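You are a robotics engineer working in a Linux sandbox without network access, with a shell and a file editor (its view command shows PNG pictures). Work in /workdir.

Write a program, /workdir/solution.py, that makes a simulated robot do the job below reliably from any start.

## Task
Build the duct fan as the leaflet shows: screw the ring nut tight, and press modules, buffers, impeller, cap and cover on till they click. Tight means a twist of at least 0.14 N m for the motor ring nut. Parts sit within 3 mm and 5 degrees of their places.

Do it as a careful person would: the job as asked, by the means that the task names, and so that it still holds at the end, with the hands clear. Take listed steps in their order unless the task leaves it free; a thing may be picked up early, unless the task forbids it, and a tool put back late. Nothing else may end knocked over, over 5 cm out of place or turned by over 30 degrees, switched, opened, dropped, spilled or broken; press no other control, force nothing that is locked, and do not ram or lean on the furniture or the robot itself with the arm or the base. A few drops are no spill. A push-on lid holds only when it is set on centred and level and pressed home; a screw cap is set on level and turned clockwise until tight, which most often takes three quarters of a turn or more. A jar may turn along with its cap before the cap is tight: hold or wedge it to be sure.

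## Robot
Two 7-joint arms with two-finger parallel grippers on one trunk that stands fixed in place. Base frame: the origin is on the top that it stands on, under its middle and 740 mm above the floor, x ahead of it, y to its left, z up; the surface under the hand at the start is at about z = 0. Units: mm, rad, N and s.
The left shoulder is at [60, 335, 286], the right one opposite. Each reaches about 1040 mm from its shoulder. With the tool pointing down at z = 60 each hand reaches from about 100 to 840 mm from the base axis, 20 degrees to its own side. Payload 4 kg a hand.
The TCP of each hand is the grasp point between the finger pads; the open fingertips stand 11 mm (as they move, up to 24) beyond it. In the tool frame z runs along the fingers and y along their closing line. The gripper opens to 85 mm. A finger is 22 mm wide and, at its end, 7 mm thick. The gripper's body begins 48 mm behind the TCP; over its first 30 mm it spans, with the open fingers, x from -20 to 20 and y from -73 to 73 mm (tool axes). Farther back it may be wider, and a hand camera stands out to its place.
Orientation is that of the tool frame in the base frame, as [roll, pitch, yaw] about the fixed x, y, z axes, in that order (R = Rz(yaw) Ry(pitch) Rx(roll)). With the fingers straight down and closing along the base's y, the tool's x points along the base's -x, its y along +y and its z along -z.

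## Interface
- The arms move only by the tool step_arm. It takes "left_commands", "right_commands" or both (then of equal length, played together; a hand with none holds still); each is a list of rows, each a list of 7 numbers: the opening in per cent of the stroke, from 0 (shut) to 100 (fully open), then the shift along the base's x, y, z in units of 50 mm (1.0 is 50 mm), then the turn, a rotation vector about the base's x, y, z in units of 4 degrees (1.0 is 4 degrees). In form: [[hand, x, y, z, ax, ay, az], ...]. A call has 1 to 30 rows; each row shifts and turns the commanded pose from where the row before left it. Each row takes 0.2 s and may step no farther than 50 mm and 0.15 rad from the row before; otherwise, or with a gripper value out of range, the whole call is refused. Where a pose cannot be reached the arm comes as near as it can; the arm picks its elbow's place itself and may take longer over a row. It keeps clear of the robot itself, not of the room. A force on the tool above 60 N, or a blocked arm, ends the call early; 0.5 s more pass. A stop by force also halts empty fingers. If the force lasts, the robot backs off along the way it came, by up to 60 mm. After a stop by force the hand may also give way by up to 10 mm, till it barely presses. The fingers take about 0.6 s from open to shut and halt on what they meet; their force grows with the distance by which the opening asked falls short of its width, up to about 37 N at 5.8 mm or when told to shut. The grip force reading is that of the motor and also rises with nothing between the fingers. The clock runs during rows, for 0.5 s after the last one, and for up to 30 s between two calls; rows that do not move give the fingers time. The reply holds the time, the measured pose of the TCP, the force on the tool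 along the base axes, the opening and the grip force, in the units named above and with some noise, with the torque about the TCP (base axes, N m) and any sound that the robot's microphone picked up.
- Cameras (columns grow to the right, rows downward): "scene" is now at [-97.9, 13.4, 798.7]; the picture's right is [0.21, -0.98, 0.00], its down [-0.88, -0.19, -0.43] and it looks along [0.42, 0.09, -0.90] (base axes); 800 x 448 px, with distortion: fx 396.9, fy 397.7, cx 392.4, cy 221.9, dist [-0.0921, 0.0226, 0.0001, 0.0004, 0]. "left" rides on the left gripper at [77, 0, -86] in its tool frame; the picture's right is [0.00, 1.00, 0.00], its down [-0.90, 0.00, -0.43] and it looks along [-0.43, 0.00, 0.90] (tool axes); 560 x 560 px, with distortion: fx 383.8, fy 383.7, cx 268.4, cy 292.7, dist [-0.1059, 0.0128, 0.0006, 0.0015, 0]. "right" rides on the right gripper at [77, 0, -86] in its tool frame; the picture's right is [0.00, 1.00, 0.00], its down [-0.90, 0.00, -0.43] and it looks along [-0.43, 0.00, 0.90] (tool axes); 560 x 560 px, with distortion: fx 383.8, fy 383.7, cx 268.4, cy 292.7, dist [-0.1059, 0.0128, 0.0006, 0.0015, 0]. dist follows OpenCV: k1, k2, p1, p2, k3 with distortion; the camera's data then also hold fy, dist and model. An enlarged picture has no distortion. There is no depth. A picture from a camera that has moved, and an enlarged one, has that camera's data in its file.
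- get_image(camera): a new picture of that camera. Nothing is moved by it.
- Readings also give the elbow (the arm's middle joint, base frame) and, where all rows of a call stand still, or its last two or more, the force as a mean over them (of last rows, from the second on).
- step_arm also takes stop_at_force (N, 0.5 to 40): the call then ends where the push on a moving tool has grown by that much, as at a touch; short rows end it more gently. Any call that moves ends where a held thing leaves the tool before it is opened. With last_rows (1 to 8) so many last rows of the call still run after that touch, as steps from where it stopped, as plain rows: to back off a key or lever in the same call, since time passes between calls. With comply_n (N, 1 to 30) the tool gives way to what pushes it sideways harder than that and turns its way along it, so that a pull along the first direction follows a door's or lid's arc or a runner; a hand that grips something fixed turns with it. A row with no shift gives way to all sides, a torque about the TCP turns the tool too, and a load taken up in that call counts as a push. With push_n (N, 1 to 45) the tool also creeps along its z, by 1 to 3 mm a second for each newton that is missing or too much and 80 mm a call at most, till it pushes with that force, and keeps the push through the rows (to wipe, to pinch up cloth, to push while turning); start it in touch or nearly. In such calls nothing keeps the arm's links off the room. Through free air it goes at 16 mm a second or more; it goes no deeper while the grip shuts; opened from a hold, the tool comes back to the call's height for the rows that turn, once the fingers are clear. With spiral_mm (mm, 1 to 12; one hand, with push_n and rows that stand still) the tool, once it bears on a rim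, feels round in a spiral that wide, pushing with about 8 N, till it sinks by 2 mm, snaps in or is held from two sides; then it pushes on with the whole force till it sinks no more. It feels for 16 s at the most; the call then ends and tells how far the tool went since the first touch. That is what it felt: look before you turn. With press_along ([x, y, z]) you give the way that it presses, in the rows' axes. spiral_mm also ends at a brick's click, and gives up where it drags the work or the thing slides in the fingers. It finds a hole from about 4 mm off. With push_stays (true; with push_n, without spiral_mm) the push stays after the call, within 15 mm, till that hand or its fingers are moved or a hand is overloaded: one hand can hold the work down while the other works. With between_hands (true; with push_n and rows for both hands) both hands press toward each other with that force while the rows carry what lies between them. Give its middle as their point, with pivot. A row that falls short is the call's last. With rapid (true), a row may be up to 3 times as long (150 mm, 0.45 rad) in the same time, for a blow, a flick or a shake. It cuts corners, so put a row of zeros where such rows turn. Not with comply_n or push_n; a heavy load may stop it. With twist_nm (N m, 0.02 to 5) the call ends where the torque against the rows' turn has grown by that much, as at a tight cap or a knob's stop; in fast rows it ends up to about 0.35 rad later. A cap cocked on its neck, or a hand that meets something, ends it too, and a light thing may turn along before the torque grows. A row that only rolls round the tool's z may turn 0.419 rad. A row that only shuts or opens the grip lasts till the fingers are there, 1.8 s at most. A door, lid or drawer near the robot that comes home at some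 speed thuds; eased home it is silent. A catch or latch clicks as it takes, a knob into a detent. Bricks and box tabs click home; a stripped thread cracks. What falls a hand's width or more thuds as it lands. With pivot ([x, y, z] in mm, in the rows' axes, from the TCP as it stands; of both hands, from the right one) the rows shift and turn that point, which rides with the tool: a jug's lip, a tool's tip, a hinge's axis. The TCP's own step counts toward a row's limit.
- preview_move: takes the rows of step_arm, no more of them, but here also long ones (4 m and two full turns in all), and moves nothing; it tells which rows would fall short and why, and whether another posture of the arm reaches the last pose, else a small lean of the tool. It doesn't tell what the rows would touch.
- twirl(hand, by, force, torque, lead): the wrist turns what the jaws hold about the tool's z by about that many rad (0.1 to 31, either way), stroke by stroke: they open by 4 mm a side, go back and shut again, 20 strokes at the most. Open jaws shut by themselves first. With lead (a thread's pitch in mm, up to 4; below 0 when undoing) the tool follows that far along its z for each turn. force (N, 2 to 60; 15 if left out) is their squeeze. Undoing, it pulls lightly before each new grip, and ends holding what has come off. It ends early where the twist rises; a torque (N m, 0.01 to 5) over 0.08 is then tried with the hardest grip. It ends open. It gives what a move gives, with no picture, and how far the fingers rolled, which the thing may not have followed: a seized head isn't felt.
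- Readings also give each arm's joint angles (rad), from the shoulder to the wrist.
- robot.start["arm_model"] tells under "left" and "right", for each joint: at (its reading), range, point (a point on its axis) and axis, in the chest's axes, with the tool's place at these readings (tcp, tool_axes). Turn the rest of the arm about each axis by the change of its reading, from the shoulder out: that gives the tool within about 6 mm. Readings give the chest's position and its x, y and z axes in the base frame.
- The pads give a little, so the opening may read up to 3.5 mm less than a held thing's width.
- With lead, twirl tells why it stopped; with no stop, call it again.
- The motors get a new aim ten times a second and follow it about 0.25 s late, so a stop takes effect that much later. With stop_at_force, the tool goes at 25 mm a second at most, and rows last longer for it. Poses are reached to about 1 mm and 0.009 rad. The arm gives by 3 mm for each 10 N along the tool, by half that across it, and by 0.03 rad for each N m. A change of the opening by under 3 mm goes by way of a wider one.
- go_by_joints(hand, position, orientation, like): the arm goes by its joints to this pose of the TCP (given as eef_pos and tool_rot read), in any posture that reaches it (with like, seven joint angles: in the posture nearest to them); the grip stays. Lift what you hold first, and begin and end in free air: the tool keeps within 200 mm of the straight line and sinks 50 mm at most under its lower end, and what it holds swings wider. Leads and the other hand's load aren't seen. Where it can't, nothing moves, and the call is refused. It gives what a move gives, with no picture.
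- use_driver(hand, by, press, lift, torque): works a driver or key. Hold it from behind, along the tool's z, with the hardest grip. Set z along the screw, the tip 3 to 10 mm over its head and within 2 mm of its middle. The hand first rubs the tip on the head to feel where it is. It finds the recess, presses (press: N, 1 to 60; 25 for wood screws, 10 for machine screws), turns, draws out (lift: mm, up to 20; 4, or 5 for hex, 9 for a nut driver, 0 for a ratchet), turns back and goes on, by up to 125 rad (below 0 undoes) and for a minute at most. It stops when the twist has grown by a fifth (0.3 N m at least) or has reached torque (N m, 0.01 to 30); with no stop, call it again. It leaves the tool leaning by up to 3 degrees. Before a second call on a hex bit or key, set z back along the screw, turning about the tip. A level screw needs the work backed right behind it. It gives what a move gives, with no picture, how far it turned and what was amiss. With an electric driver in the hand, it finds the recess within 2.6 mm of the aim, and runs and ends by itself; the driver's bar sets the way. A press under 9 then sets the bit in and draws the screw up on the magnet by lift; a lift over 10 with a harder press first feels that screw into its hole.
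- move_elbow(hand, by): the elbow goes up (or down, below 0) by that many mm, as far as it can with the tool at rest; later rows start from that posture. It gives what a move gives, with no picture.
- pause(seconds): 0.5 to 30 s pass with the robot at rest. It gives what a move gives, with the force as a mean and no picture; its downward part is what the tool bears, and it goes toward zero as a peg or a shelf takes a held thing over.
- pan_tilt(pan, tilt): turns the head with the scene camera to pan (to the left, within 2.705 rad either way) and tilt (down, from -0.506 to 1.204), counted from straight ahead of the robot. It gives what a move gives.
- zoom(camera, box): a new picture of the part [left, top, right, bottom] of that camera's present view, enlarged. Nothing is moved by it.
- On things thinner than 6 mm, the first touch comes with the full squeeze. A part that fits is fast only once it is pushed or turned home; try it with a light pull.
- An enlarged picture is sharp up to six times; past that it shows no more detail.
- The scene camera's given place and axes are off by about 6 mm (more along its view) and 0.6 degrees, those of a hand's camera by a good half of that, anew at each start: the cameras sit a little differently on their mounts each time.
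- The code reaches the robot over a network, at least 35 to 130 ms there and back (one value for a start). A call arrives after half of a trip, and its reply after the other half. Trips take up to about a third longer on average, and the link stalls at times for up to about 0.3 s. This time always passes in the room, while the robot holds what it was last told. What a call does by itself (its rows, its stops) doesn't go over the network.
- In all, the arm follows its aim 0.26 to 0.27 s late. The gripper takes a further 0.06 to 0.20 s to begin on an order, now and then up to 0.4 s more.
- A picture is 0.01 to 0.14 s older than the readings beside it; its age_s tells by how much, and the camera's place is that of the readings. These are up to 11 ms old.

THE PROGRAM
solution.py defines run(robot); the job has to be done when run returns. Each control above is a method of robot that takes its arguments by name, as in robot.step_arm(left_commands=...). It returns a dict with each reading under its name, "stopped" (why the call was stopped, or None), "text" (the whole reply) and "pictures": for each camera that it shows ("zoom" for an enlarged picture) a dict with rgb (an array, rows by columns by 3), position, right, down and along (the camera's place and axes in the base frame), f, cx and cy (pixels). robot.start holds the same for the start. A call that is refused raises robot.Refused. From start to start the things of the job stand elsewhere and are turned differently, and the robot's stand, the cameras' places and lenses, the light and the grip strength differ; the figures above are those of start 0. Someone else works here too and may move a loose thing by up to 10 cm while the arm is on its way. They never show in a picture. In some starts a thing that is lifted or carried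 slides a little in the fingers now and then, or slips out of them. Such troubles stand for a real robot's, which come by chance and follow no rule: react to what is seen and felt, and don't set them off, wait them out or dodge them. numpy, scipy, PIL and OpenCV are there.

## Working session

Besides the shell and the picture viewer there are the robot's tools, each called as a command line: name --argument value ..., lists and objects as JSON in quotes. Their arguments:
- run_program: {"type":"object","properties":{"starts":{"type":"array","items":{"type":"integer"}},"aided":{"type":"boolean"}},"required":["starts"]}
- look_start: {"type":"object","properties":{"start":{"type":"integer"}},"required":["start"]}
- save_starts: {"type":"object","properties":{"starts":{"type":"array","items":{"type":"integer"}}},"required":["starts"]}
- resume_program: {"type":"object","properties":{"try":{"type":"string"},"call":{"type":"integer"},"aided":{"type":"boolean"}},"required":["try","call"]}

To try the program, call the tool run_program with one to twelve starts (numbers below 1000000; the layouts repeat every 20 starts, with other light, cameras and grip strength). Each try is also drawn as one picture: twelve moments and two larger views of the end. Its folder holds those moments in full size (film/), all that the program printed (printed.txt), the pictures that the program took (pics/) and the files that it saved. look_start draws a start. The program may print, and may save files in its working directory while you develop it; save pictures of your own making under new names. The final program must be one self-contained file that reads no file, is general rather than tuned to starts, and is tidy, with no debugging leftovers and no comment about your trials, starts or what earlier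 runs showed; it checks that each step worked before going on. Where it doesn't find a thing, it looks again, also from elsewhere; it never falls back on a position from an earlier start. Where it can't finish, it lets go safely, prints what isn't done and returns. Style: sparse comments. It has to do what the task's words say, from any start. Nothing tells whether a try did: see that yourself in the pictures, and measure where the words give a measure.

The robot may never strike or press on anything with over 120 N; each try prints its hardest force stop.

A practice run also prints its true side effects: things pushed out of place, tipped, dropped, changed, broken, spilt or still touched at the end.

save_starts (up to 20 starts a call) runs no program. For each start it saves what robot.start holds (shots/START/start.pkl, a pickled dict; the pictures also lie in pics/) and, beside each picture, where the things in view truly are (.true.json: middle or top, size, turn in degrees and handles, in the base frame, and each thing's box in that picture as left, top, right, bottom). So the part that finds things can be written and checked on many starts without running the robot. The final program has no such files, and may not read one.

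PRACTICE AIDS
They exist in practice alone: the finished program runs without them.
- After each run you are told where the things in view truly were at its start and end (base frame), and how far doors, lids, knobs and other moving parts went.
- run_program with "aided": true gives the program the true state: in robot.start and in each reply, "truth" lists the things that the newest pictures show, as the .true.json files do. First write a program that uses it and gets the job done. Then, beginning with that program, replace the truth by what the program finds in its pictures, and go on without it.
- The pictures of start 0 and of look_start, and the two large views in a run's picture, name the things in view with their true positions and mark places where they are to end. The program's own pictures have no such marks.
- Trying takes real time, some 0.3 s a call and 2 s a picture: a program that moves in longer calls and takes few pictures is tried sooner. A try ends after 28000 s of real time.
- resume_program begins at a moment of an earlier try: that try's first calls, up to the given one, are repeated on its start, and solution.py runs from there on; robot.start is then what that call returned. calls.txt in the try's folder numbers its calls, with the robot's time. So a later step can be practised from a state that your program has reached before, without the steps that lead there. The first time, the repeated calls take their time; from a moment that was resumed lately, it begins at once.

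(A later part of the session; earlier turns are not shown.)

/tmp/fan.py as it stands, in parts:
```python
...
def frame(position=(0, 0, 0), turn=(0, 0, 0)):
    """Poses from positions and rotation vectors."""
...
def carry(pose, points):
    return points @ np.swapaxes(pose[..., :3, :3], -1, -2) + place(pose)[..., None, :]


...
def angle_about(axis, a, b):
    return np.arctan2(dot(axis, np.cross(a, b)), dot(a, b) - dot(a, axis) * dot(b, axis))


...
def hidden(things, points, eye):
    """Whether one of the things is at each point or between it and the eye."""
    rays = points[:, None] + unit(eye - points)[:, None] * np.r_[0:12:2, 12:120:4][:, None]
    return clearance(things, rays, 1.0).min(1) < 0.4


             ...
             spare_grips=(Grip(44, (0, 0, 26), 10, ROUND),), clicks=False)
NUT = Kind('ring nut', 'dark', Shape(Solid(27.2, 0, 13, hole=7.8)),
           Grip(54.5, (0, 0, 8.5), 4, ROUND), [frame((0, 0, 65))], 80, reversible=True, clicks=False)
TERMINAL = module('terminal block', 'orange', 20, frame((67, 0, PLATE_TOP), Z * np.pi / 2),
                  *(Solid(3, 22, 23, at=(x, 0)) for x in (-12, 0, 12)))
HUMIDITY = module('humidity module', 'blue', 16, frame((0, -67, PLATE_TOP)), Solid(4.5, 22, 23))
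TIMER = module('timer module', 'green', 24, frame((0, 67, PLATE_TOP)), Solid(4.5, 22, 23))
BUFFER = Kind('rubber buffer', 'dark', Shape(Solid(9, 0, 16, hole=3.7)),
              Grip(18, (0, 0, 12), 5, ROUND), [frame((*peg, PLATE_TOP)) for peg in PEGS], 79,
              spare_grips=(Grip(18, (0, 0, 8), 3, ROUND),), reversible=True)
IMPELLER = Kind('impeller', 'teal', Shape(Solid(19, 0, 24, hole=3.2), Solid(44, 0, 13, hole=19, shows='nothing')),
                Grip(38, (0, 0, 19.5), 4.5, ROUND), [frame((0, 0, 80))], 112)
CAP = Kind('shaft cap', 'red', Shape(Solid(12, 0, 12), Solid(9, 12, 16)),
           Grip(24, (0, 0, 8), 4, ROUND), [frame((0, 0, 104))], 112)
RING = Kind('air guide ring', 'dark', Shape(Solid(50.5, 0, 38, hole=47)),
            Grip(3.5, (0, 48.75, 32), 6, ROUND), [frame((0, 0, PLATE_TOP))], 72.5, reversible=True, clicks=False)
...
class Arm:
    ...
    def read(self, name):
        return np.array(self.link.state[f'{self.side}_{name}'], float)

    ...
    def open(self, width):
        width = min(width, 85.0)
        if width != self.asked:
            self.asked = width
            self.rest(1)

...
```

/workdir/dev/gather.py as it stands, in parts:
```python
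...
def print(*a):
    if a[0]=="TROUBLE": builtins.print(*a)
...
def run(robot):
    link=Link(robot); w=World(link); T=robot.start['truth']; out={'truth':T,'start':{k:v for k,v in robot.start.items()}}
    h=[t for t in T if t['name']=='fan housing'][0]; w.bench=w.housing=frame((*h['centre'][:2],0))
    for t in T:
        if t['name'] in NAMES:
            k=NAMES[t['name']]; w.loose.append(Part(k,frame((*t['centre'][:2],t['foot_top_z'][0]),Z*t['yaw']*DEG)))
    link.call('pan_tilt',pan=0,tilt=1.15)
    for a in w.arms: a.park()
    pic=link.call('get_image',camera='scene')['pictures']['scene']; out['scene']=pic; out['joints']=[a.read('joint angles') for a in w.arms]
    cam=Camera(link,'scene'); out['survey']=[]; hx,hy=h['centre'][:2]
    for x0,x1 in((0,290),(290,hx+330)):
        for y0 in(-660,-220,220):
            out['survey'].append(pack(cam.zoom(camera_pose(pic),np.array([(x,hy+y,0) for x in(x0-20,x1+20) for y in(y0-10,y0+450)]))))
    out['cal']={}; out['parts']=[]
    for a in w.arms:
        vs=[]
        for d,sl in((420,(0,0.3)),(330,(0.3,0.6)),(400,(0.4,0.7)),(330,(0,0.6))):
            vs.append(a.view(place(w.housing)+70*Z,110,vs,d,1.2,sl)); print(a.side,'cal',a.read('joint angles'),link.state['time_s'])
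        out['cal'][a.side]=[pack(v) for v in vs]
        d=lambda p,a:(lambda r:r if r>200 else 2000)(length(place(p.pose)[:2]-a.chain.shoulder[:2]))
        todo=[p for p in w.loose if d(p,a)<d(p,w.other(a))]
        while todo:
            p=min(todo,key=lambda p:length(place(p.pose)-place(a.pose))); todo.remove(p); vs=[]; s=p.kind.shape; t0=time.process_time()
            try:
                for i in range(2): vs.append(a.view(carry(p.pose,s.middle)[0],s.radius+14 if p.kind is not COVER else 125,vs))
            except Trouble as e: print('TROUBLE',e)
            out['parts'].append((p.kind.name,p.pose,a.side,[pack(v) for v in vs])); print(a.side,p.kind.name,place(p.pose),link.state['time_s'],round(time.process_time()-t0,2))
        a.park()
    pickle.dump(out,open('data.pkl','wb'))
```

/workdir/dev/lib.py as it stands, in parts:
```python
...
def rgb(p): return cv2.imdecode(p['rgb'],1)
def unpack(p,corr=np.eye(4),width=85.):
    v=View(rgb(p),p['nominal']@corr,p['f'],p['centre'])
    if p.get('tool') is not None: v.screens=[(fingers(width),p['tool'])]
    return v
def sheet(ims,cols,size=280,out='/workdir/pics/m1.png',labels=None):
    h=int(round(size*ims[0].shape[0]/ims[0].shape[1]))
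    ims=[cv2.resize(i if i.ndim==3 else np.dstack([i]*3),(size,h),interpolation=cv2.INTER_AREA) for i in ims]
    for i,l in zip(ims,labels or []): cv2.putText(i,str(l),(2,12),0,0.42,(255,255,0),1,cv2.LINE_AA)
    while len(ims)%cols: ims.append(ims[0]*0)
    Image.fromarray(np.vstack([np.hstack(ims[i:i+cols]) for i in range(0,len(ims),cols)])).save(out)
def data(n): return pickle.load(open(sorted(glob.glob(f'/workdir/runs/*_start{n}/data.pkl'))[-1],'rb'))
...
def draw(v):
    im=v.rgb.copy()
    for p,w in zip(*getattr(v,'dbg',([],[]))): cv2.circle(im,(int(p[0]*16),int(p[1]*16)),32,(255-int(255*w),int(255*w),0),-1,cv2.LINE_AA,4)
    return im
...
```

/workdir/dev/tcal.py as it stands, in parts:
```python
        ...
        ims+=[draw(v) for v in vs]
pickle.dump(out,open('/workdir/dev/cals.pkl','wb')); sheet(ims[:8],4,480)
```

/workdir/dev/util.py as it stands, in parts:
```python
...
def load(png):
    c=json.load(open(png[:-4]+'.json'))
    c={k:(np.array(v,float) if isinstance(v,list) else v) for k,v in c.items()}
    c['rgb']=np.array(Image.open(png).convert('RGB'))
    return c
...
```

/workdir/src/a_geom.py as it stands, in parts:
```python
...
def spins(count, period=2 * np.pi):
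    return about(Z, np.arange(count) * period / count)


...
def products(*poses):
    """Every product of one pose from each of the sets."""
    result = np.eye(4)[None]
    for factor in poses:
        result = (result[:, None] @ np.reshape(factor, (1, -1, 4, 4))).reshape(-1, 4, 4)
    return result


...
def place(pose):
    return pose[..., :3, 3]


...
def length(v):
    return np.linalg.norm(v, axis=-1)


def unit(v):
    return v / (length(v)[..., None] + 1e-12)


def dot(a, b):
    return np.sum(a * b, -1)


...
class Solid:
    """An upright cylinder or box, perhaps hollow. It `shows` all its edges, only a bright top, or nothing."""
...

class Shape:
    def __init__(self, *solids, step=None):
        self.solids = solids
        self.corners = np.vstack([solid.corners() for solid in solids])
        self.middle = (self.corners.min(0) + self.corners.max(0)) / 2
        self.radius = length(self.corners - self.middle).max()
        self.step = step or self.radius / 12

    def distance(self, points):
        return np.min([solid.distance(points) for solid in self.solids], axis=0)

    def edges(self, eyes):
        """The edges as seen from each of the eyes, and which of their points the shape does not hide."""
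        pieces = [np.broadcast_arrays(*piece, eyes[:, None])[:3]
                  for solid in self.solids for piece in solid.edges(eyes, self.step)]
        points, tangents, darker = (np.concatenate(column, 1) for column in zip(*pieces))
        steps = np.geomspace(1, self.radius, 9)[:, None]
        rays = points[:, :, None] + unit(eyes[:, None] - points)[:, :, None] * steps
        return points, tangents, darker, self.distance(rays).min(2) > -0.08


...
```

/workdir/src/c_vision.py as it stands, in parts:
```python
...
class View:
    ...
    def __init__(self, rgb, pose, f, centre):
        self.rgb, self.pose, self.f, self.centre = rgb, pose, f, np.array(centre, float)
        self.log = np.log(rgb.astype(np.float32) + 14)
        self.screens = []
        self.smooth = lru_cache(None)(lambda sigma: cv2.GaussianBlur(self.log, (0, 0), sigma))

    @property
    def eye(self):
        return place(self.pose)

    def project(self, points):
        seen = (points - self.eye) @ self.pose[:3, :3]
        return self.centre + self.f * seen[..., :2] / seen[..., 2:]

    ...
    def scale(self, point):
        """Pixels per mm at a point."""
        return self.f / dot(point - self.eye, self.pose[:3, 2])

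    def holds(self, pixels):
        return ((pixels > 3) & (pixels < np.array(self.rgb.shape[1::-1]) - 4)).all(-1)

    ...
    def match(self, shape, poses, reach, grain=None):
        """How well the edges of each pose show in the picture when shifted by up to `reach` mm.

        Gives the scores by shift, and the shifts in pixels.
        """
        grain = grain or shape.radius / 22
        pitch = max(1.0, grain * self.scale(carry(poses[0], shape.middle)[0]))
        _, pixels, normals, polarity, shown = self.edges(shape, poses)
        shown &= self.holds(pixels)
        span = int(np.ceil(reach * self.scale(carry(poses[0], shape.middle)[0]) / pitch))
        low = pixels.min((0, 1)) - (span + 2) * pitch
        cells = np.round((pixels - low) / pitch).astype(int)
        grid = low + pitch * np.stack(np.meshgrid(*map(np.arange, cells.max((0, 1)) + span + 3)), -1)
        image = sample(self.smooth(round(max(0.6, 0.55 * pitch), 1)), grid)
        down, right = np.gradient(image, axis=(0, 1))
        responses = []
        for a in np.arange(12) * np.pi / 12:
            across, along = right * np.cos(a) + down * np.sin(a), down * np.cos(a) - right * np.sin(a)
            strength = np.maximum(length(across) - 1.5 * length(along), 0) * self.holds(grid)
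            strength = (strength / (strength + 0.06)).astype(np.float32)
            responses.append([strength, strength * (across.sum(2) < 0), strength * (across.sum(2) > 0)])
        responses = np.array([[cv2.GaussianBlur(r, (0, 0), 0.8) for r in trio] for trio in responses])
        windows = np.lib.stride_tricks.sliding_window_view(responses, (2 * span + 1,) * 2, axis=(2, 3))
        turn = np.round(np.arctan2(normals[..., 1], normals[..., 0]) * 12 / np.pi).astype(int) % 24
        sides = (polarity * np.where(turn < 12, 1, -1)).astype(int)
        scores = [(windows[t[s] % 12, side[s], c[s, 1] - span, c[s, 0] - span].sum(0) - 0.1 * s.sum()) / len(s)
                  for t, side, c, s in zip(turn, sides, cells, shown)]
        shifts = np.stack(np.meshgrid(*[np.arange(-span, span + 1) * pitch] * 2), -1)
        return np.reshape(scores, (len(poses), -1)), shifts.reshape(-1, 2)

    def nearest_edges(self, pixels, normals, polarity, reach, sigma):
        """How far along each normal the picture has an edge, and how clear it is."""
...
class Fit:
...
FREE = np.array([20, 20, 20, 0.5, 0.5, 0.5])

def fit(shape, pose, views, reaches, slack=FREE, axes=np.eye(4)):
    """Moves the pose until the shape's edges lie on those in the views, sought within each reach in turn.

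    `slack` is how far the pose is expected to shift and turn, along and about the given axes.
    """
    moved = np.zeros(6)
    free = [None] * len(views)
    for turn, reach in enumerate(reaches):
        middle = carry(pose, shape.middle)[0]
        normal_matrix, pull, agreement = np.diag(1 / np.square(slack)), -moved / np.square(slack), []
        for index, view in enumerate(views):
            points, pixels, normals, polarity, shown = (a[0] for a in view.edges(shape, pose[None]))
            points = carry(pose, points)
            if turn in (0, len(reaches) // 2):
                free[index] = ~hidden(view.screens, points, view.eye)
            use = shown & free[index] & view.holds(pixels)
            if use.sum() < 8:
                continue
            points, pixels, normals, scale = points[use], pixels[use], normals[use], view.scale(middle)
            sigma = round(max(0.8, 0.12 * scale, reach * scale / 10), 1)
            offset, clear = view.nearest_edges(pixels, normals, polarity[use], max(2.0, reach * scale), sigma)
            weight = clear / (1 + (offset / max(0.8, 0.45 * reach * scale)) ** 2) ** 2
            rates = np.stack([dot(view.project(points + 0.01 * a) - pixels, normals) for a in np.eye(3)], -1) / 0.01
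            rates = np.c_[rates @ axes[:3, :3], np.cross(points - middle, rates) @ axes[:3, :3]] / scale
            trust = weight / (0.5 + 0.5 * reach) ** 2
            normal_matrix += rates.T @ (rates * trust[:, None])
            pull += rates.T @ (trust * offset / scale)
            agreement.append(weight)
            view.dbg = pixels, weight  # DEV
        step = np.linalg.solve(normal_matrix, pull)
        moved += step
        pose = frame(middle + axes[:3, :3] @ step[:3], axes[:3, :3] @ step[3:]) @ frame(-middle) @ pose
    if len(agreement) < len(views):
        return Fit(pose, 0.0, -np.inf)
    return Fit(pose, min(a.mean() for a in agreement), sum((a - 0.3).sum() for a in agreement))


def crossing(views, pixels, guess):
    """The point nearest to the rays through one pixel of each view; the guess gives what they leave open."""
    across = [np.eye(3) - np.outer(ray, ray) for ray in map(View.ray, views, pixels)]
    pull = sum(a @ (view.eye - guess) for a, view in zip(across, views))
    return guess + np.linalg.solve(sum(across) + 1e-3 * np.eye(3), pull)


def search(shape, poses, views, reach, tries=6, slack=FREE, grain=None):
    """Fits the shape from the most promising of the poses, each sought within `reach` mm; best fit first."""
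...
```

```bash
cd /workdir && export OMP_NUM_THREADS=1 && cat > /tmp/t.py <<'E'
import sys; sys.path.insert(0,'/workdir/dev')
from lib import *
ims=[]
for n in (22,):
    d=data(n); seen=set()
    for name,pose,h,ps in d['parts']:
        if name in seen: continue
        seen.add(name); ims+=[rgb(p) for p in ps]
sheet(ims,5,340)
E
python3 /tmp/t.py
```

```text
(no output)
```

View /workdir/pics/m1.png

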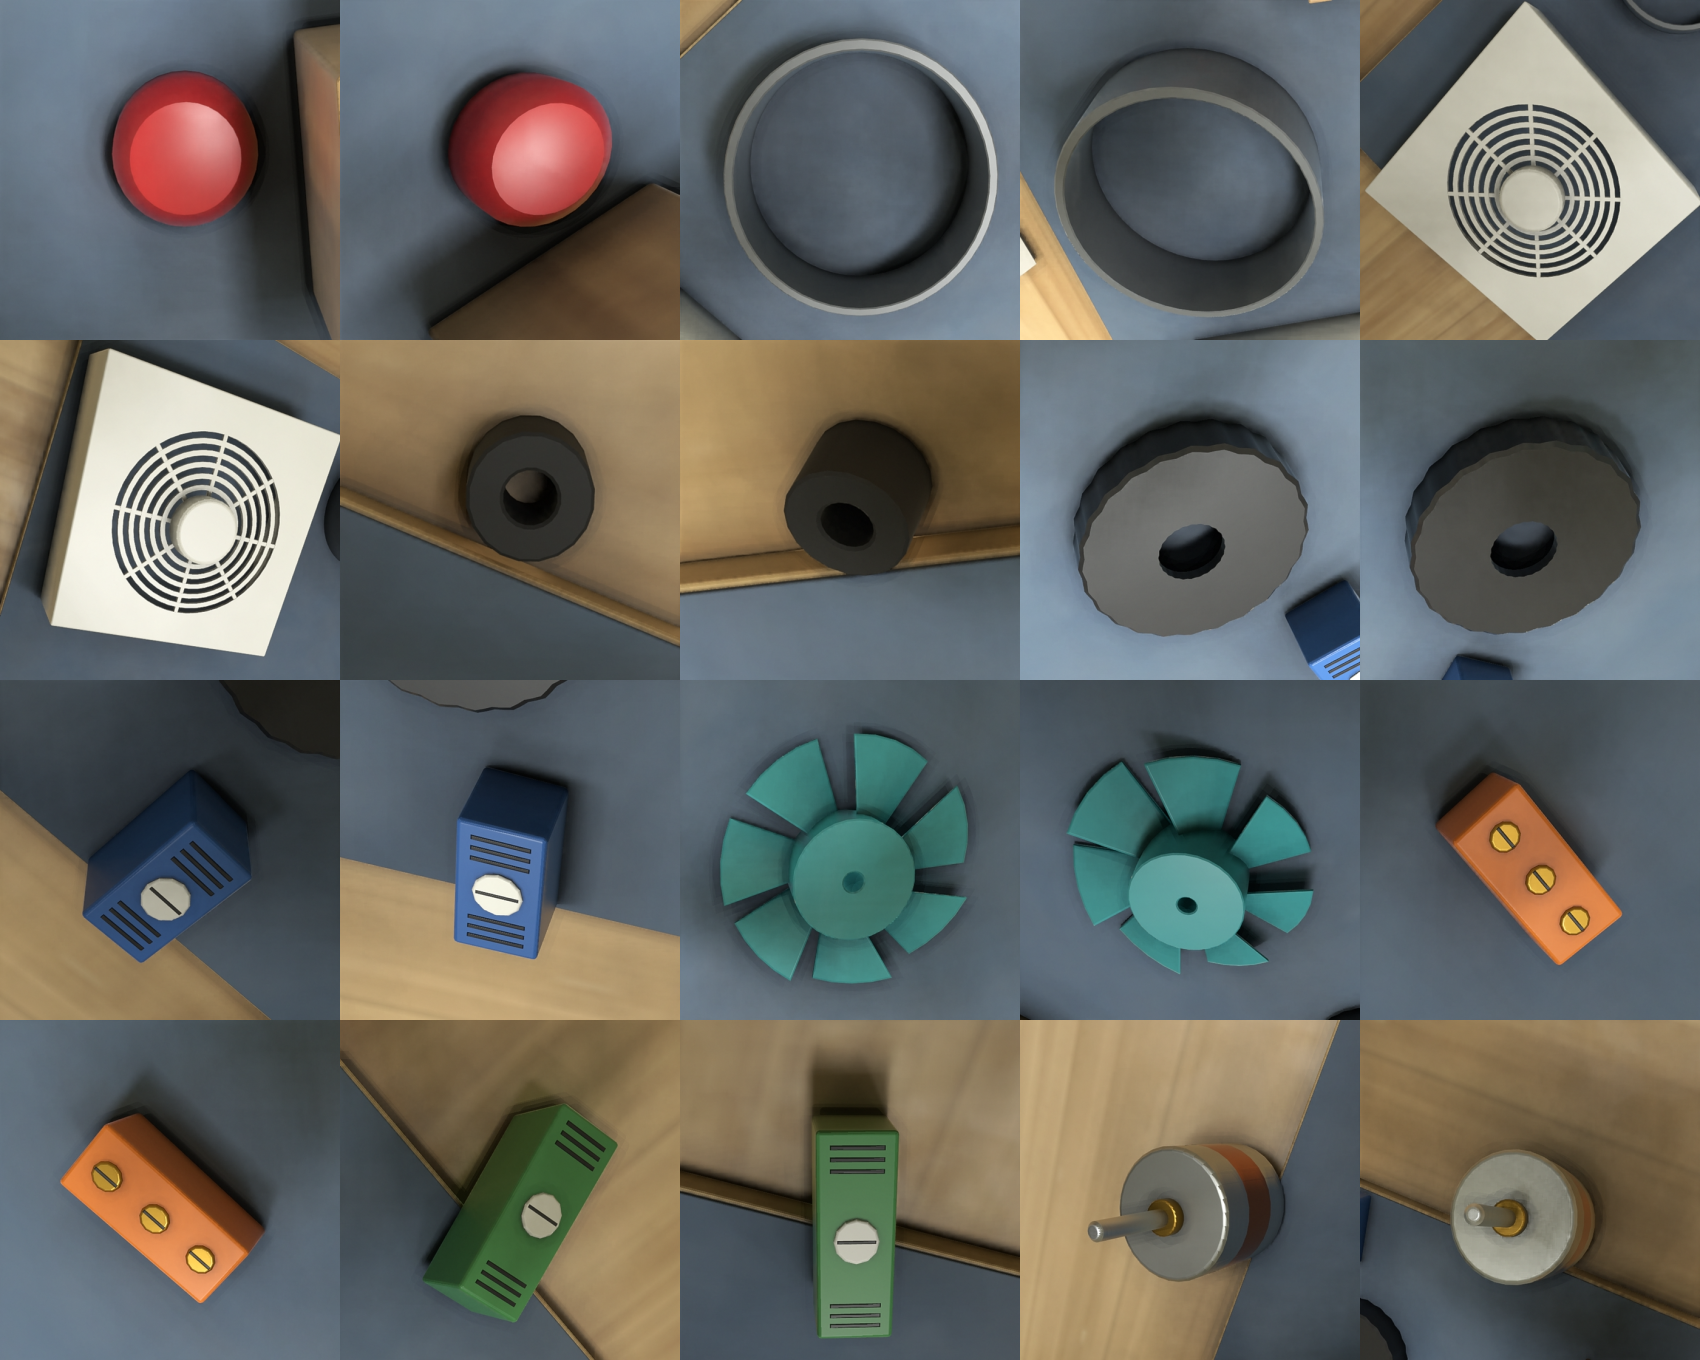

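```bash
cd /workdir && export OMP_NUM_THREADS=1 && python3 - <<'E'
s=open('src/a_geom.py').read()
s=s.replace('''class Shape:
    def __init__(self, *solids, step=None):
        self.solids = solids
''','''def polar(radius, angle, z):
    return np.stack(np.broadcast_arrays(radius * np.cos(angle), radius * np.sin(angle), z), -1)


@dataclass
class Line:
    """An edge drawn through some points. Seen from above, it is `darker` to its left (1) or its right (-1)."""
    points: np.ndarray
    darker: int = 0

    def edges(self, eyes, step):
        for start, end in zip(self.points, self.points[1:]):
            count = max(1, round(length(end - start) / step))
            tangent = unit(end - start)
            yield np.linspace(start, end, 2 * count + 1)[1::2], tangent, self.darker * np.cross(Z, tangent)


class Shape:
    def __init__(self, *solids, lines=(), step=None):
        self.solids, self.lines = solids, tuple(lines)
''')
s=s.replace("for solid in self.solids for piece in solid.edges(eyes, self.step)]","for source in self.solids + self.lines for piece in source.edges(eyes, self.step)]")
open('src/a_geom.py','w').write(s)
E
cat > dev/dims.py <<'E'
"""fit model dimensions over the upright parts in the data sets"""
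import sys; sys.path.insert(0,'/workdir/dev')
from lib import *
C=pickle.load(open('/workdir/dev/cals.pkl','rb'))
def vents(half,p):
    return [Line(np.array([(s*(half-x)+d*p['w'],-6,p['top']),(s*(half-x)+d*p['w'],6,p['top'])]),d) for s in(-1,1) for x in(p['x0'],p['x0']+p['dx'],p['x0']+2*p['dx']) for d in(-1,1)]
def mod(p):
    return Shape(Solid((p['half'],p['wid']),p['z0'],p['top']),Solid(p['kr'],p['top'],p['kz'],shows='top'),lines=vents(p['half'],p))
def term(p):
    return Shape(Solid((p['half'],p['wid']),p['z0'],p['top']),*(Solid(p['kr'],p['top'],p['kz'],at=(x*p['x'],0)) for x in(-1,0,1)))
def imp(p):
    t=np.linspace(-1,1,6)
    lines=[Line(np.vstack([polar(p['hub']+3,a-p['ai'],p['zm']-p['zi']),polar(p['R'],a+t*p['ao'],p['zm']+t*p['zo']),polar(p['hub']+3,a+p['ai'],p['zm']+p['zi'])])) for a in np.arange(7)*2*np.pi/7]
    return Shape(Solid(p['hub'],14,p['top'],shows='top'),Solid(p['hole'],p['top']-.01,p['top']),Solid(44,0,0.1,hole=43.9,shows='nothing'),lines=lines)
def cap(p): return Shape(Solid(p['r'],p['z0'],p['z1']),Solid(p['r2'],p['z1'],p['top'],shows='top'))
def tube(p): return Shape(Solid(p['r'],p['z0'],p['top'],hole=p['hole']))
def motor(p): return Shape(Solid(p['r'],p['z0'],p['z1']),Solid(p['r'],p['z1'],p['z2']),Solid(p['r'],p['z2'],p['z3']),Solid(p['r2'],p['z3'],p['z4']),Solid(p['r3'],p['z4'],p['top']))
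def cover(p):
    a=np.linspace(0.1,np.pi/4-0.1,5)
    return Shape(Solid((p['half'],p['half']),p['z0'],p['top']),Solid(p['kr'],p['top'],p['kz'],shows='top'),lines=[Line(polar(p['R'],a+k*np.pi/4,p['top']),1) for k in range(8)])
M={'timer module':(mod,dict(half=24,wid=9,z0=0,top=22,kr=5.1,kz=23,x0=3.3,dx=2.5,w=.5),2),
'humidity module':(mod,dict(half=16,wid=9,z0=0,top=22,kr=5.1,kz=23,x0=3.3,dx=2.5,w=.5),2),
'terminal block':(term,dict(half=20,wid=9,z0=0,top=22,kr=3.2,kz=23,x=13),2),
'impeller':(imp,dict(hub=19.8,top=24,hole=3.6,R=43.5,ai=.33,ao=.33,zm=7,zi=6,zo=6),7),
'shaft cap':(cap,dict(r=12,z0=0,z1=11,r2=9,top=16),0),
'rubber buffer':(tube,dict(r=9,z0=0,top=16,hole=3.7),0),
'ring nut':(tube,dict(r=26.8,z0=0,top=13,hole=7.8),0),
'air guide ring':(tube,dict(r=50.5,z0=0,top=38,hole=47),0),
'motor':(motor,dict(r=22,z0=0,z1=12.7,z2=28.4,z3=42,r2=5.8,z4=47,r3=3,top=79),0),
'cover':(cover,dict(half=86,z0=0,top=57,kr=22,kz=72,R=61.7),4)}
items={}
for n in (20,22,24,25,26,27,28,29,31,34,35,36):
    d=data(n)
    for name,pose,h,ps in d['parts']:
        tr=min(d['truth'],key=lambda t:length(np.array(t['centre'][:2])-pose[:2,3]))
        if tr['tilt']==0 and name in sys.argv[1:] and len(items.get(name,[]))<10: items.setdefault(name,[]).append([pose,[unpack(p,C[n,h][0]) for p in ps],tr])
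UP=np.array([5,5,0.5,0.002,0.002,0.3]); ims=[]
for name,its in items.items():
    make,p,folds=M[name]; keys=list(p)
    cands=[p] if name!='impeller' else [p,dict(p,zi=-6,zo=-6)]
    best=None
    for q in cands:
        fs=[search(make(q),products(it[0],spins(18,2*np.pi/folds) if folds else np.eye(4)),it[1],6,2,UP)[0] for it in its]
        print(name,'start',np.round([f.support for f in fs],2))
        if best is None or sum(f.evidence for f in fs)>best[0]: best=sum(f.evidence for f in fs),q,fs
    _,p,fs=best; poses=[f.pose for f in fs]; step=make(p).step
    def mk(p): s=make(p); s.step=step; return s
    for reach in (2,2,1.5,1.2,1,1,.8,.8,.6,.6):
        S=mk(p); Sd=[mk(dict(p,**{k:p[k]+1e-3})) for k in keys]; N=np.eye(len(keys))*2; b=np.zeros(len(keys)); sup=[]
        for i,it in enumerate(its):
            ps=poses[i].copy(); ps[2,3]=it[2]['foot_top_z'][0]; f=fit(S,ps,it[1],[reach]*2,UP*[1,1,.1,1,1,1]); poses[i]=f.pose; sup.append(f.support)
            for v in it[1]:
                pts,px,nr,pol,sh=(a[0] for a in v.edges(S,f.pose[None])); use=sh&v.holds(px); sc=v.scale(place(f.pose))
                off,cl=v.nearest_edges(px[use],nr[use],pol[use],max(2,reach*sc),round(max(.8,.12*sc),1)); w=cl/(1+(off/max(.8,.45*reach*sc))**2)**2
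                J=[]
                for s in Sd:
                    q=v.edges(s,f.pose[None])[1][0]
                    J.append(dot(q-px,nr)[use]/1e-3/sc if q.shape==px.shape else 0*off)
                J=np.array(J).T; N+=J.T@(J*w[:,None]); b+=J.T@(w*off/sc)
        p={k:p[k]+x for k,x in zip(keys,np.linalg.solve(N,b))}
    print(name,{k:round(float(x),2) for k,x in p.items()},np.round(sup,2))
    print('  xy err',np.round([place(q)[:2]-it[2]['centre'][:2] for q,it in zip(poses,its)],1).tolist())
    ims+=[draw(v) for v in its[0][1]]
sheet(ims,5,340)
E
python3 dev/dims.py 'timer module' 'humidity module' 'terminal block' impeller 'shaft cap' 'rubber buffer' 'ring nut' 'air guide ring' motor cover
```

```text
Shell command timed out.
Tool interaction exceeded 880.0 seconds.
```

View /workdir/pics/m1.png

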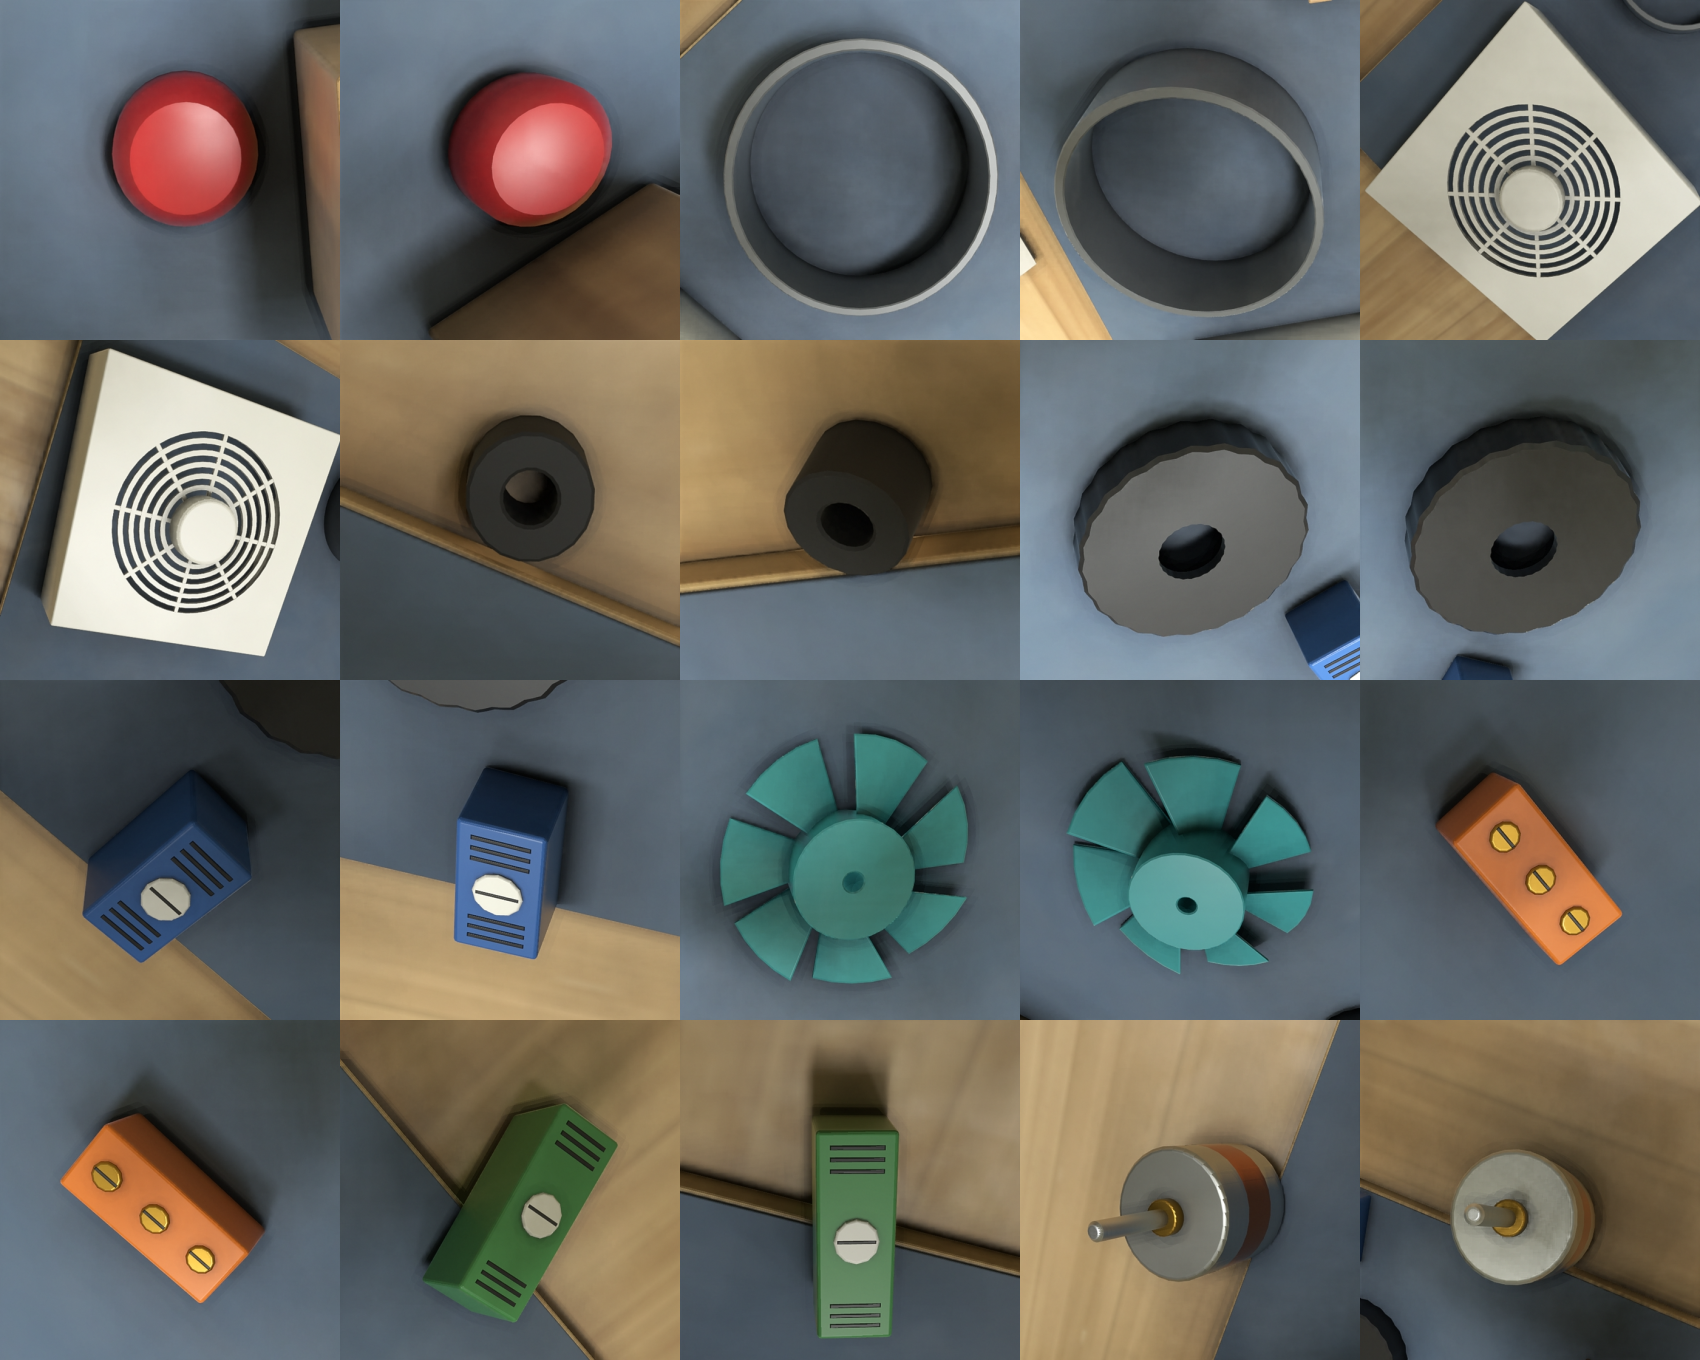

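```bash

```

```text
(no output)
```

```bash
cd /workdir; pkill -f dims.py; free -m; grep -n "class Line" src/a_geom.py; ls dev/dims.py; export OMP_NUM_THREADS=1; ulimit -v 2500000; time timeout 200 python3 -u dev/dims.py 'timer module'
```

```text
               total        used        free      shared  buff/cache   available
Mem:            3984         288        3785          13          70        3696
Swap:              0           0           0
167:class Line:
dev/dims.py
timer module start [0.44 0.49 0.6  0.44 0.35 0.57 0.47 0.5  0.45]
timer module {'half': 23.79, 'wid': 8.75, 'z0': 0.67, 'top': 22.56, 'kr': 5.05, 'kz': 23.25, 'x0': 3.27, 'dx': 2.5, 'w': 0.52} [0.37 0.64 0.75 0.62 0.4  0.5  0.53 0.74 0.52]
  xy err [[-0.7, -0.3], [-0.5, 0.2], [0.1, -0.5], [0.2, 0.3], [0.3, -0.2], [-1.4, 0.0], [0.3, -0.9], [0.0, -0.4], [-0.5, -0.0]]
real	0m8.886s
user	0m7.929s
sys	0m0.539s
```

```bash
cd /workdir && export OMP_NUM_THREADS=1; ulimit -v 2500000; python3 - <<'E'
s=open('src/c_vision.py').read()
s=s.replace('''        self.smooth = lru_cache(None)(lambda sigma: cv2.GaussianBlur(self.log, (0, 0), sigma))
''','''        self.blurred = {}

    def smooth(self, sigma):
        sigma = round(1.25 ** round(np.log(sigma) / np.log(1.25)), 2)
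        if sigma not in self.blurred:
            self.blurred[sigma] = cv2.GaussianBlur(self.log, (0, 0), sigma)
        return self.blurred[sigma]
''')
s=s.replace("self.smooth(round(max(0.6, 0.55 * pitch), 1))","self.smooth(max(0.6, 0.55 * pitch))")
s=s.replace("sigma = round(max(0.8, 0.12 * scale, reach * scale / 10), 1)","sigma = max(0.8, 0.12 * scale, reach * scale / 10)")
open('src/c_vision.py','w').write(s)
s=open('dev/dims.py').read()
s=s.replace("ims+=[draw(v) for v in its[0][1]]\nsheet(ims,5,340)","ims+=[draw(v) for it in its[:1] for v in it[1]]\nsheet(ims,2,340,out='/tmp/dim_%s.png'%name.replace(' ','_'))")
open('dev/dims.py','w').write(s)
E
for k in 'timer module' 'humidity module' 'terminal block' impeller 'shaft cap' 'rubber buffer' 'ring nut' 'air guide ring' motor cover; do timeout 50 python3 -u dev/dims.py "$k"; done
python3 - <<'E'
import glob,numpy as np
from PIL import Image
ims=[np.array(Image.open(f)) for f in sorted(glob.glob('/tmp/dim_*.png'))]
while len(ims)%2: ims.append(ims[0]*0)
Image.fromarray(np.vstack([np.hstack(ims[i:i+2]) for i in range(0,len(ims),2)])).save('/workdir/pics/m1.png')
E
```

```text
timer module start [0.44 0.49 0.59 0.44 0.35 0.57 0.46 0.5  0.45]
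timer module {'half': 23.79, 'wid': 8.75, 'z0': 0.67, 'top': 22.56, 'kr': 5.05, 'kz': 23.24, 'x0': 3.27, 'dx': 2.5, 'w': 0.52} [0.37 0.64 0.75 0.62 0.39 0.49 0.53 0.73 0.52]
  xy err [[-0.7, -0.3], [-0.5, 0.2], [0.1, -0.5], [0.2, 0.3], [0.3, -0.2], [-1.4, 0.0], [0.3, -0.9], [0.0, -0.4], [-0.5, -0.0]]
humidity module start [0.46 0.47 0.51 0.48 0.43 0.45 0.47 0.42 0.5 ]
humidity module {'half': 15.78, 'wid': 8.71, 'z0': 0.42, 'top': 22.2, 'kr': 5.08, 'kz': 22.84, 'x0': 3.25, 'dx': 2.51, 'w': 0.53} [0.69 0.22 0.6  0.66 0.64 0.38 0.39 0.3  0.55]
  xy err [[-0.0, -0.5], [-0.3, -0.8], [0.6, -0.3], [-0.2, -0.2], [0.3, -0.8], [-0.5, -0.0], [-0.5, -0.1], [-0.4, -0.6], [-0.0, -0.2]]
terminal block start [0.47 0.52 0.49 0.48 0.5  0.48 0.46 0.53 0.51 0.51]
terminal block {'half': 19.78, 'wid': 8.72, 'z0': 0.75, 'top': 22.66, 'kr': 3.2, 'kz': 22.85, 'x': 13.0} [0.64 0.65 0.32 0.58 0.75 0.44 0.41 0.62 0.64 0.69]
  xy err [[-0.3, -0.2], [0.1, -0.3], [0.1, -0.8], [-0.4, 0.2], [0.4, -0.6], [-0.5, 0.4], [-0.1, -0.1], [-0.4, -0.2], [-0.3, -0.1], [0.2, -0.7]]
impeller start [0.33 0.34 0.24 0.28 0.32 0.27 0.29 0.25 0.26 0.29]
impeller start [0.23 0.24 0.18 0.2  0.22 0.09 0.22 0.2  0.19 0.24]
impeller {'hub': 19.85, 'top': 24.22, 'hole': 3.29, 'R': 43.99, 'ai': 0.29, 'ao': 0.35, 'zm': 7.26, 'zi': 5.47, 'zo': 5.16} [0.46 0.54 0.24 0.24 0.55 0.35 0.33 0.29 0.33 0.51]
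  xy err [[0.0, -0.4], [0.0, -0.4], [-1.2, -1.7], [-0.2, -0.1], [0.4, -0.5], [0.4, -0.6], [0.6, -0.1], [-0.2, -0.3], [-0.0, -0.2], [-0.0, -0.3]]
shaft cap start [0.32 0.35 0.27 0.44 0.44 0.31 0.35 0.37 0.27 0.41]
shaft cap {'r': 12.02, 'z0': -0.0, 'z1': 9.74, 'r2': 9.01, 'top': 13.91} [0.29 0.31 0.16 0.61 0.66 0.15 0.38 0.23 0.32 0.58]
  xy err [[0.4, -0.5], [-0.3, 0.0], [-1.3, -2.0], [-0.2, -0.2], [-0.3, 0.7], [-0.1, -0.5], [-0.0, 0.6], [-0.3, 0.9], [-0.9, -1.2], [-0.0, 0.3]]
rubber buffer start [0.34 0.56 0.62 0.65 0.68 0.72 0.6  0.63 0.52 0.36]
rubber buffer {'r': 8.91, 'z0': 0.9, 'top': 16.45, 'hole': 3.73} [0.38 0.43 0.47 0.7  0.35 0.43 0.71 0.67 0.2  0.22]
  xy err [[-0.8, 0.2], [0.4, -0.1], [-0.1, -0.5], [-0.3, -0.4], [-0.6, 0.4], [-0.7, 0.5], [0.3, -0.1], [-0.0, -0.4], [0.0, -1.4], [-0.6, -0.9]]
ring nut start [0.41 0.37 0.43 0.33 0.38 0.35 0.36 0.28 0.4  0.41]
ring nut {'r': 26.89, 'z0': 0.04, 'top': 12.89, 'hole': 7.72} [0.43 0.35 0.45 0.41 0.3  0.31 0.32 0.43 0.36 0.4 ]
  xy err [[0.1, -0.2], [-0.0, -1.2], [0.0, 0.6], [0.9, -0.6], [0.3, -0.2], [-0.0, 0.6], [-0.9, -1.4], [-0.2, 0.2], [0.2, -0.7], [0.4, -0.7]]
air guide ring start [0.28 0.16 0.17 0.4  0.14 0.11 0.17 0.12 0.22 0.16]
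air guide ring {'r': 50.37, 'z0': -0.11, 'top': 36.95, 'hole': 47.12} [0.21 0.55 0.51 0.53 0.52 0.15 0.41 0.48 0.35 0.53]
  xy err [[-0.4, 0.3], [-0.3, 0.0], [-0.3, -0.4], [0.1, -0.2], [-0.4, 0.4], [1.8, 3.3], [0.4, 0.1], [0.8, -0.3], [-0.6, -0.6], [-0.6, 0.3]]
motor start [0.17 0.25 0.13 0.56 0.18 0.49 0.31 0.34 0.45 0.27]
motor {'r': 21.95, 'z0': 1.66, 'z1': 12.77, 'z2': 28.51, 'z3': 41.78, 'r2': 5.82, 'z4': 47.5, 'r3': 2.94, 'top': 78.54} [0.55 0.26 0.6  0.66 0.23 0.53 0.29 0.32 0.58 0.25]
  xy err [[-0.4, -0.1], [-1.1, -0.2], [-0.6, 0.3], [0.2, -0.7], [0.2, -0.3], [-0.0, 0.6], [0.0, 0.2], [-0.1, -0.2], [0.1, -0.0], [0.5, -0.5]]
cover start [0.44 0.58 0.58 0.49 0.53 0.44 0.3  0.69 0.51 0.53]
cover {'half': 85.95, 'z0': -0.22, 'top': 56.46, 'kr': 21.9, 'kz': 69.9, 'R': 61.93} [0.29 0.72 0.48 0.38 0.53 0.61 0.37 0.74 0.71 0.5 ]
  xy err [[-0.5, 0.8], [0.2, 0.7], [0.4, -0.5], [-1.3, 0.5], [-0.1, -0.3], [-0.3, 0.2], [0.8, 1.0], [1.0, -0.4], [-1.4, -0.1], [-0.1, 0.3]]
```

```bash
cd /workdir && export OMP_NUM_THREADS=1; ulimit -v 2500000; python3 - <<'E'
s=open('src/c_vision.py').read()
a=s.index('def fit(shape'); b=s.index('def crossing')
new='''def fit(shape, pose, views, reaches, slack=FREE, axes=np.eye(4)):
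    """Moves the pose until the shape's edges lie on those in the views, sought within each reach in turn.

    `slack` is how far the pose is expected to shift and turn, along and about the given axes.
    Several views may each be off by a little.
    """
    stiffness = np.r_[slack, np.full(2 * len(views), 0.25 if len(views) > 1 else 0.001)] ** -2.0
    moved = np.zeros(len(stiffness))
    free = [None] * len(views)
    for turn, reach in enumerate(reaches):
        middle = carry(pose, shape.middle)[0]
        normal_matrix, pull, agreement = np.diag(stiffness), -moved * stiffness, []
        for index, view in enumerate(views):
            points, pixels, normals, polarity, shown = (a[0] for a in view.edges(shape, pose[None]))
            points = carry(pose, points)
            if turn in (0, len(reaches) // 2):
                free[index] = ~hidden(view.screens, points, view.eye)
            use = shown & free[index] & view.holds(pixels)
            if use.sum() < 8:
                return Fit(pose, 0.0, -np.inf)
            points, pixels, normals, scale = points[use], pixels[use], normals[use], view.scale(middle)
            own = slice(6 + 2 * index, 8 + 2 * index)
            sigma = max(0.8, 0.12 * scale, reach * scale / 10)
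            offset, clear = view.nearest_edges(pixels + moved[own] * scale, normals, polarity[use],
                                               max(2.0, reach * scale), sigma)
            weight = clear / (1 + (offset / max(0.8, 0.45 * reach * scale)) ** 2) ** 2
            shifts = np.stack([dot(view.project(points + 0.01 * a) - pixels, normals) for a in np.eye(3)], -1)
            shifts /= 0.01 * scale
            rates = np.zeros((len(points), len(moved)))
            rates[:, :6] = np.c_[shifts @ axes[:3, :3], np.cross(points - middle, shifts) @ axes[:3, :3]]
            rates[:, own] = normals
            trust = weight / (0.5 + 0.5 * reach) ** 2
            normal_matrix += rates.T @ (rates * trust[:, None])
            pull += rates.T @ (trust * offset / scale)
            agreement.append(weight)
            view.dbg = pixels + moved[own] * scale, weight, moved[own] * scale  # DEV
        step = np.linalg.solve(normal_matrix, pull)
        moved += step
        pose = frame(middle + axes[:3, :3] @ step[:3], axes[:3, :3] @ step[3:6]) @ frame(-middle) @ pose
    return Fit(pose, min(a.mean() for a in agreement), sum((a - 0.3).sum() for a in agreement))


'''
open('src/c_vision.py','w').write(s[:a]+new+s[b:])
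s=open('dev/lib.py').read()
s=s.replace("zip(*getattr(v,'dbg',([],[])))","zip(*getattr(v,'dbg',([],[]))[:2])")
open('dev/lib.py','w').write(s)
s=open('dev/dims.py').read()
s=s.replace("UP=np.array([5,5,0.5,0.002,0.002,0.3])","UP=np.array([5,5,3,0.01,0.01,0.3])")
s=s.replace("ps=poses[i].copy(); ps[2,3]=it[2]['foot_top_z'][0]; f=fit(S,ps,it[1],[reach]*2,UP*[1,1,.1,1,1,1])","ps=frame(place(poses[i]),Z*angle_about(Z,X,poses[i][:3,0])); f=fit(S,ps,it[1],[2,1.4,max(1,reach),reach,reach],UP)")
s=s.replace("v.nearest_edges(px[use],","v.nearest_edges(px[use]+v.dbg[2],")
s=s.replace("N=np.eye(len(keys))*2","N=np.diag([1e9 if k=='z0' else 2. for k in keys])")
s=s.replace("for reach in (2,2,1.5,1.2,1,1,.8,.8,.6,.6):","for reach in (2,2,1.5,1.2,1,1,.8,.8,.8,.8,.8,.8):")
s=s.replace("place(q)[:2]-it[2]['centre'][:2]","place(q)-[*it[2]['centre'][:2],it[2]['foot_top_z'][0]]")
s=s.replace("cands=[p] if name!='impeller' else [p,dict(p,zi=-6,zo=-6)]","cands=[p]")
s=s.replace("half=24,wid=9","half=23.8,wid=8.75").replace("half=16,wid=9","half=15.8,wid=8.75").replace("half=20,wid=9","half=19.8,wid=8.75").replace("z1=11,r2=9,top=16","z1=10,r2=9,top=14").replace("top=38,hole=47","top=37,hole=47.1").replace("top=57,kr=22,kz=72","top=56.5,kr=22,kz=70").replace("R=43.5,ai=.33,ao=.33,zm=7,zi=6,zo=6","R=44,ai=.29,ao=.35,zm=7.2,zi=5.4,zo=5.2")
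s=s.replace("print(name,'start',np.round([f.support for f in fs],2))","pass").replace(".tolist())","[:,2].tolist())")
open('dev/dims.py','w').write(s)
E
(for k in 'timer module' 'humidity module' 'terminal block' impeller 'shaft cap'; do timeout 80 python3 -u dev/dims.py "$k"; done > /tmp/o1 2>&1 &
for k in 'rubber buffer' 'ring nut' 'air guide ring' motor cover; do timeout 80 python3 -u dev/dims.py "$k"; done > /tmp/o2 2>&1; wait); cat /tmp/o1 /tmp/o2
python3 - <<'E'
import glob,numpy as np
from PIL import Image
ims=[np.array(Image.open(f)) for f in sorted(glob.glob('/tmp/dim_*.png'))]
while len(ims)%2: ims.append(ims[0]*0)
Image.fromarray(np.vstack([np.hstack(ims[i:i+2]) for i in range(0,len(ims),2)])).save('/workdir/pics/m1.png')
E
```

```text
timer module {'half': 23.77, 'wid': 8.7, 'z0': 0.0, 'top': 22.02, 'kr': 5.05, 'kz': 22.73, 'x0': 3.27, 'dx': 2.5, 'w': 0.53} [0.73 0.78 0.79 0.81 0.77 0.8  0.79 0.82 0.69]
  xy err [1.6, 0.4, 0.4, 0.7, 1.6, -0.2, 1.5, 0.7, 0.5]
humidity module {'half': 15.72, 'wid': 8.73, 'z0': 0.0, 'top': 22.02, 'kr': 5.08, 'kz': 22.67, 'x0': 3.22, 'dx': 2.5, 'w': 0.53} [0.82 0.82 0.81 0.8  0.81 0.78 0.77 0.77 0.82]
  xy err [0.1, 2.0, -0.1, -0.2, -0.2, 1.7, 1.1, 1.3, 0.2]
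terminal block {'half': 19.78, 'wid': 8.77, 'z0': 0.0, 'top': 21.84, 'kr': 3.2, 'kz': 22.77, 'x': 13.01} [0.7  0.79 0.61 0.76 0.76 0.74 0.7  0.75 0.76 0.73]
  xy err [1.0, 0.5, -0.6, 0.4, 0.9, -0.6, 1.6, 0.9, 1.2, 0.8]
impeller {'hub': 19.86, 'top': 24.05, 'hole': 3.25, 'R': 43.96, 'ai': 0.28, 'ao': 0.35, 'zm': 7.39, 'zi': 4.4, 'zo': 5.24} [0.67 0.7  0.6  0.66 0.69 0.62 0.6  0.69 0.64 0.69]
  xy err [0.3, -0.1, 0.9, -1.5, -0.2, -0.4, -0.3, 1.0, 0.6, 0.5]
shaft cap {'r': 11.99, 'z0': 0.0, 'z1': 9.75, 'r2': 9.0, 'top': 13.97} [0.68 0.78 0.4  0.7  0.69 0.63 0.59 0.65 0.67 0.72]
  xy err [1.1, 0.2, 4.3, -0.2, 0.2, -0.6, -0.7, 2.5, -0.1, -0.2]
rubber buffer {'r': 8.91, 'z0': 0.0, 'top': 15.53, 'hole': 3.73} [0.75 0.82 0.86 0.8  0.78 0.76 0.78 0.83 0.84 0.78]
  xy err [0.9, 1.5, 1.4, 1.0, -0.7, -1.1, 0.6, 0.5, 2.2, 2.1]
ring nut {'r': 26.96, 'z0': 0.0, 'top': 12.79, 'hole': 7.77} [0.53 0.49 0.55 0.49 0.54 0.56 0.43 0.54 0.46 0.51]
  xy err [0.4, 1.0, 0.1, 0.2, -1.3, 1.4, -0.8, -0.3, -0.7, 0.2]
air guide ring {'r': 50.46, 'z0': -0.0, 'top': 37.0, 'hole': 47.11} [0.61 0.71 0.62 0.69 0.63 0.66 0.27 0.6  0.69 0.69]
  xy err [0.9, 0.1, 0.2, -0.6, 0.1, -0.1, -6.0, -0.1, 0.1, -0.5]
motor {'r': 21.94, 'z0': 0.0, 'z1': 12.48, 'z2': 28.27, 'z3': 41.59, 'r2': 5.86, 'z4': 47.32, 'r3': 2.94, 'top': 78.59} [0.68 0.57 0.17 0.69 0.63 0.67 0.38 0.62 0.7  0.64]
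  xy err [-0.2, -1.5, 9.7, -0.2, -1.7, 0.7, 0.4, 0.3, 0.4, -0.3]
cover {'half': 85.94, 'z0': -0.0, 'top': 56.51, 'kr': 21.91, 'kz': 69.89, 'R': 61.92} [0.7  0.79 0.64 0.72 0.71 0.75 0.7  0.77 0.73 0.8 ]
  xy err [0.8, -0.2, 0.4, 0.4, 0.2, -0.3, -1.0, -0.1, -0.0, -0.6]
```

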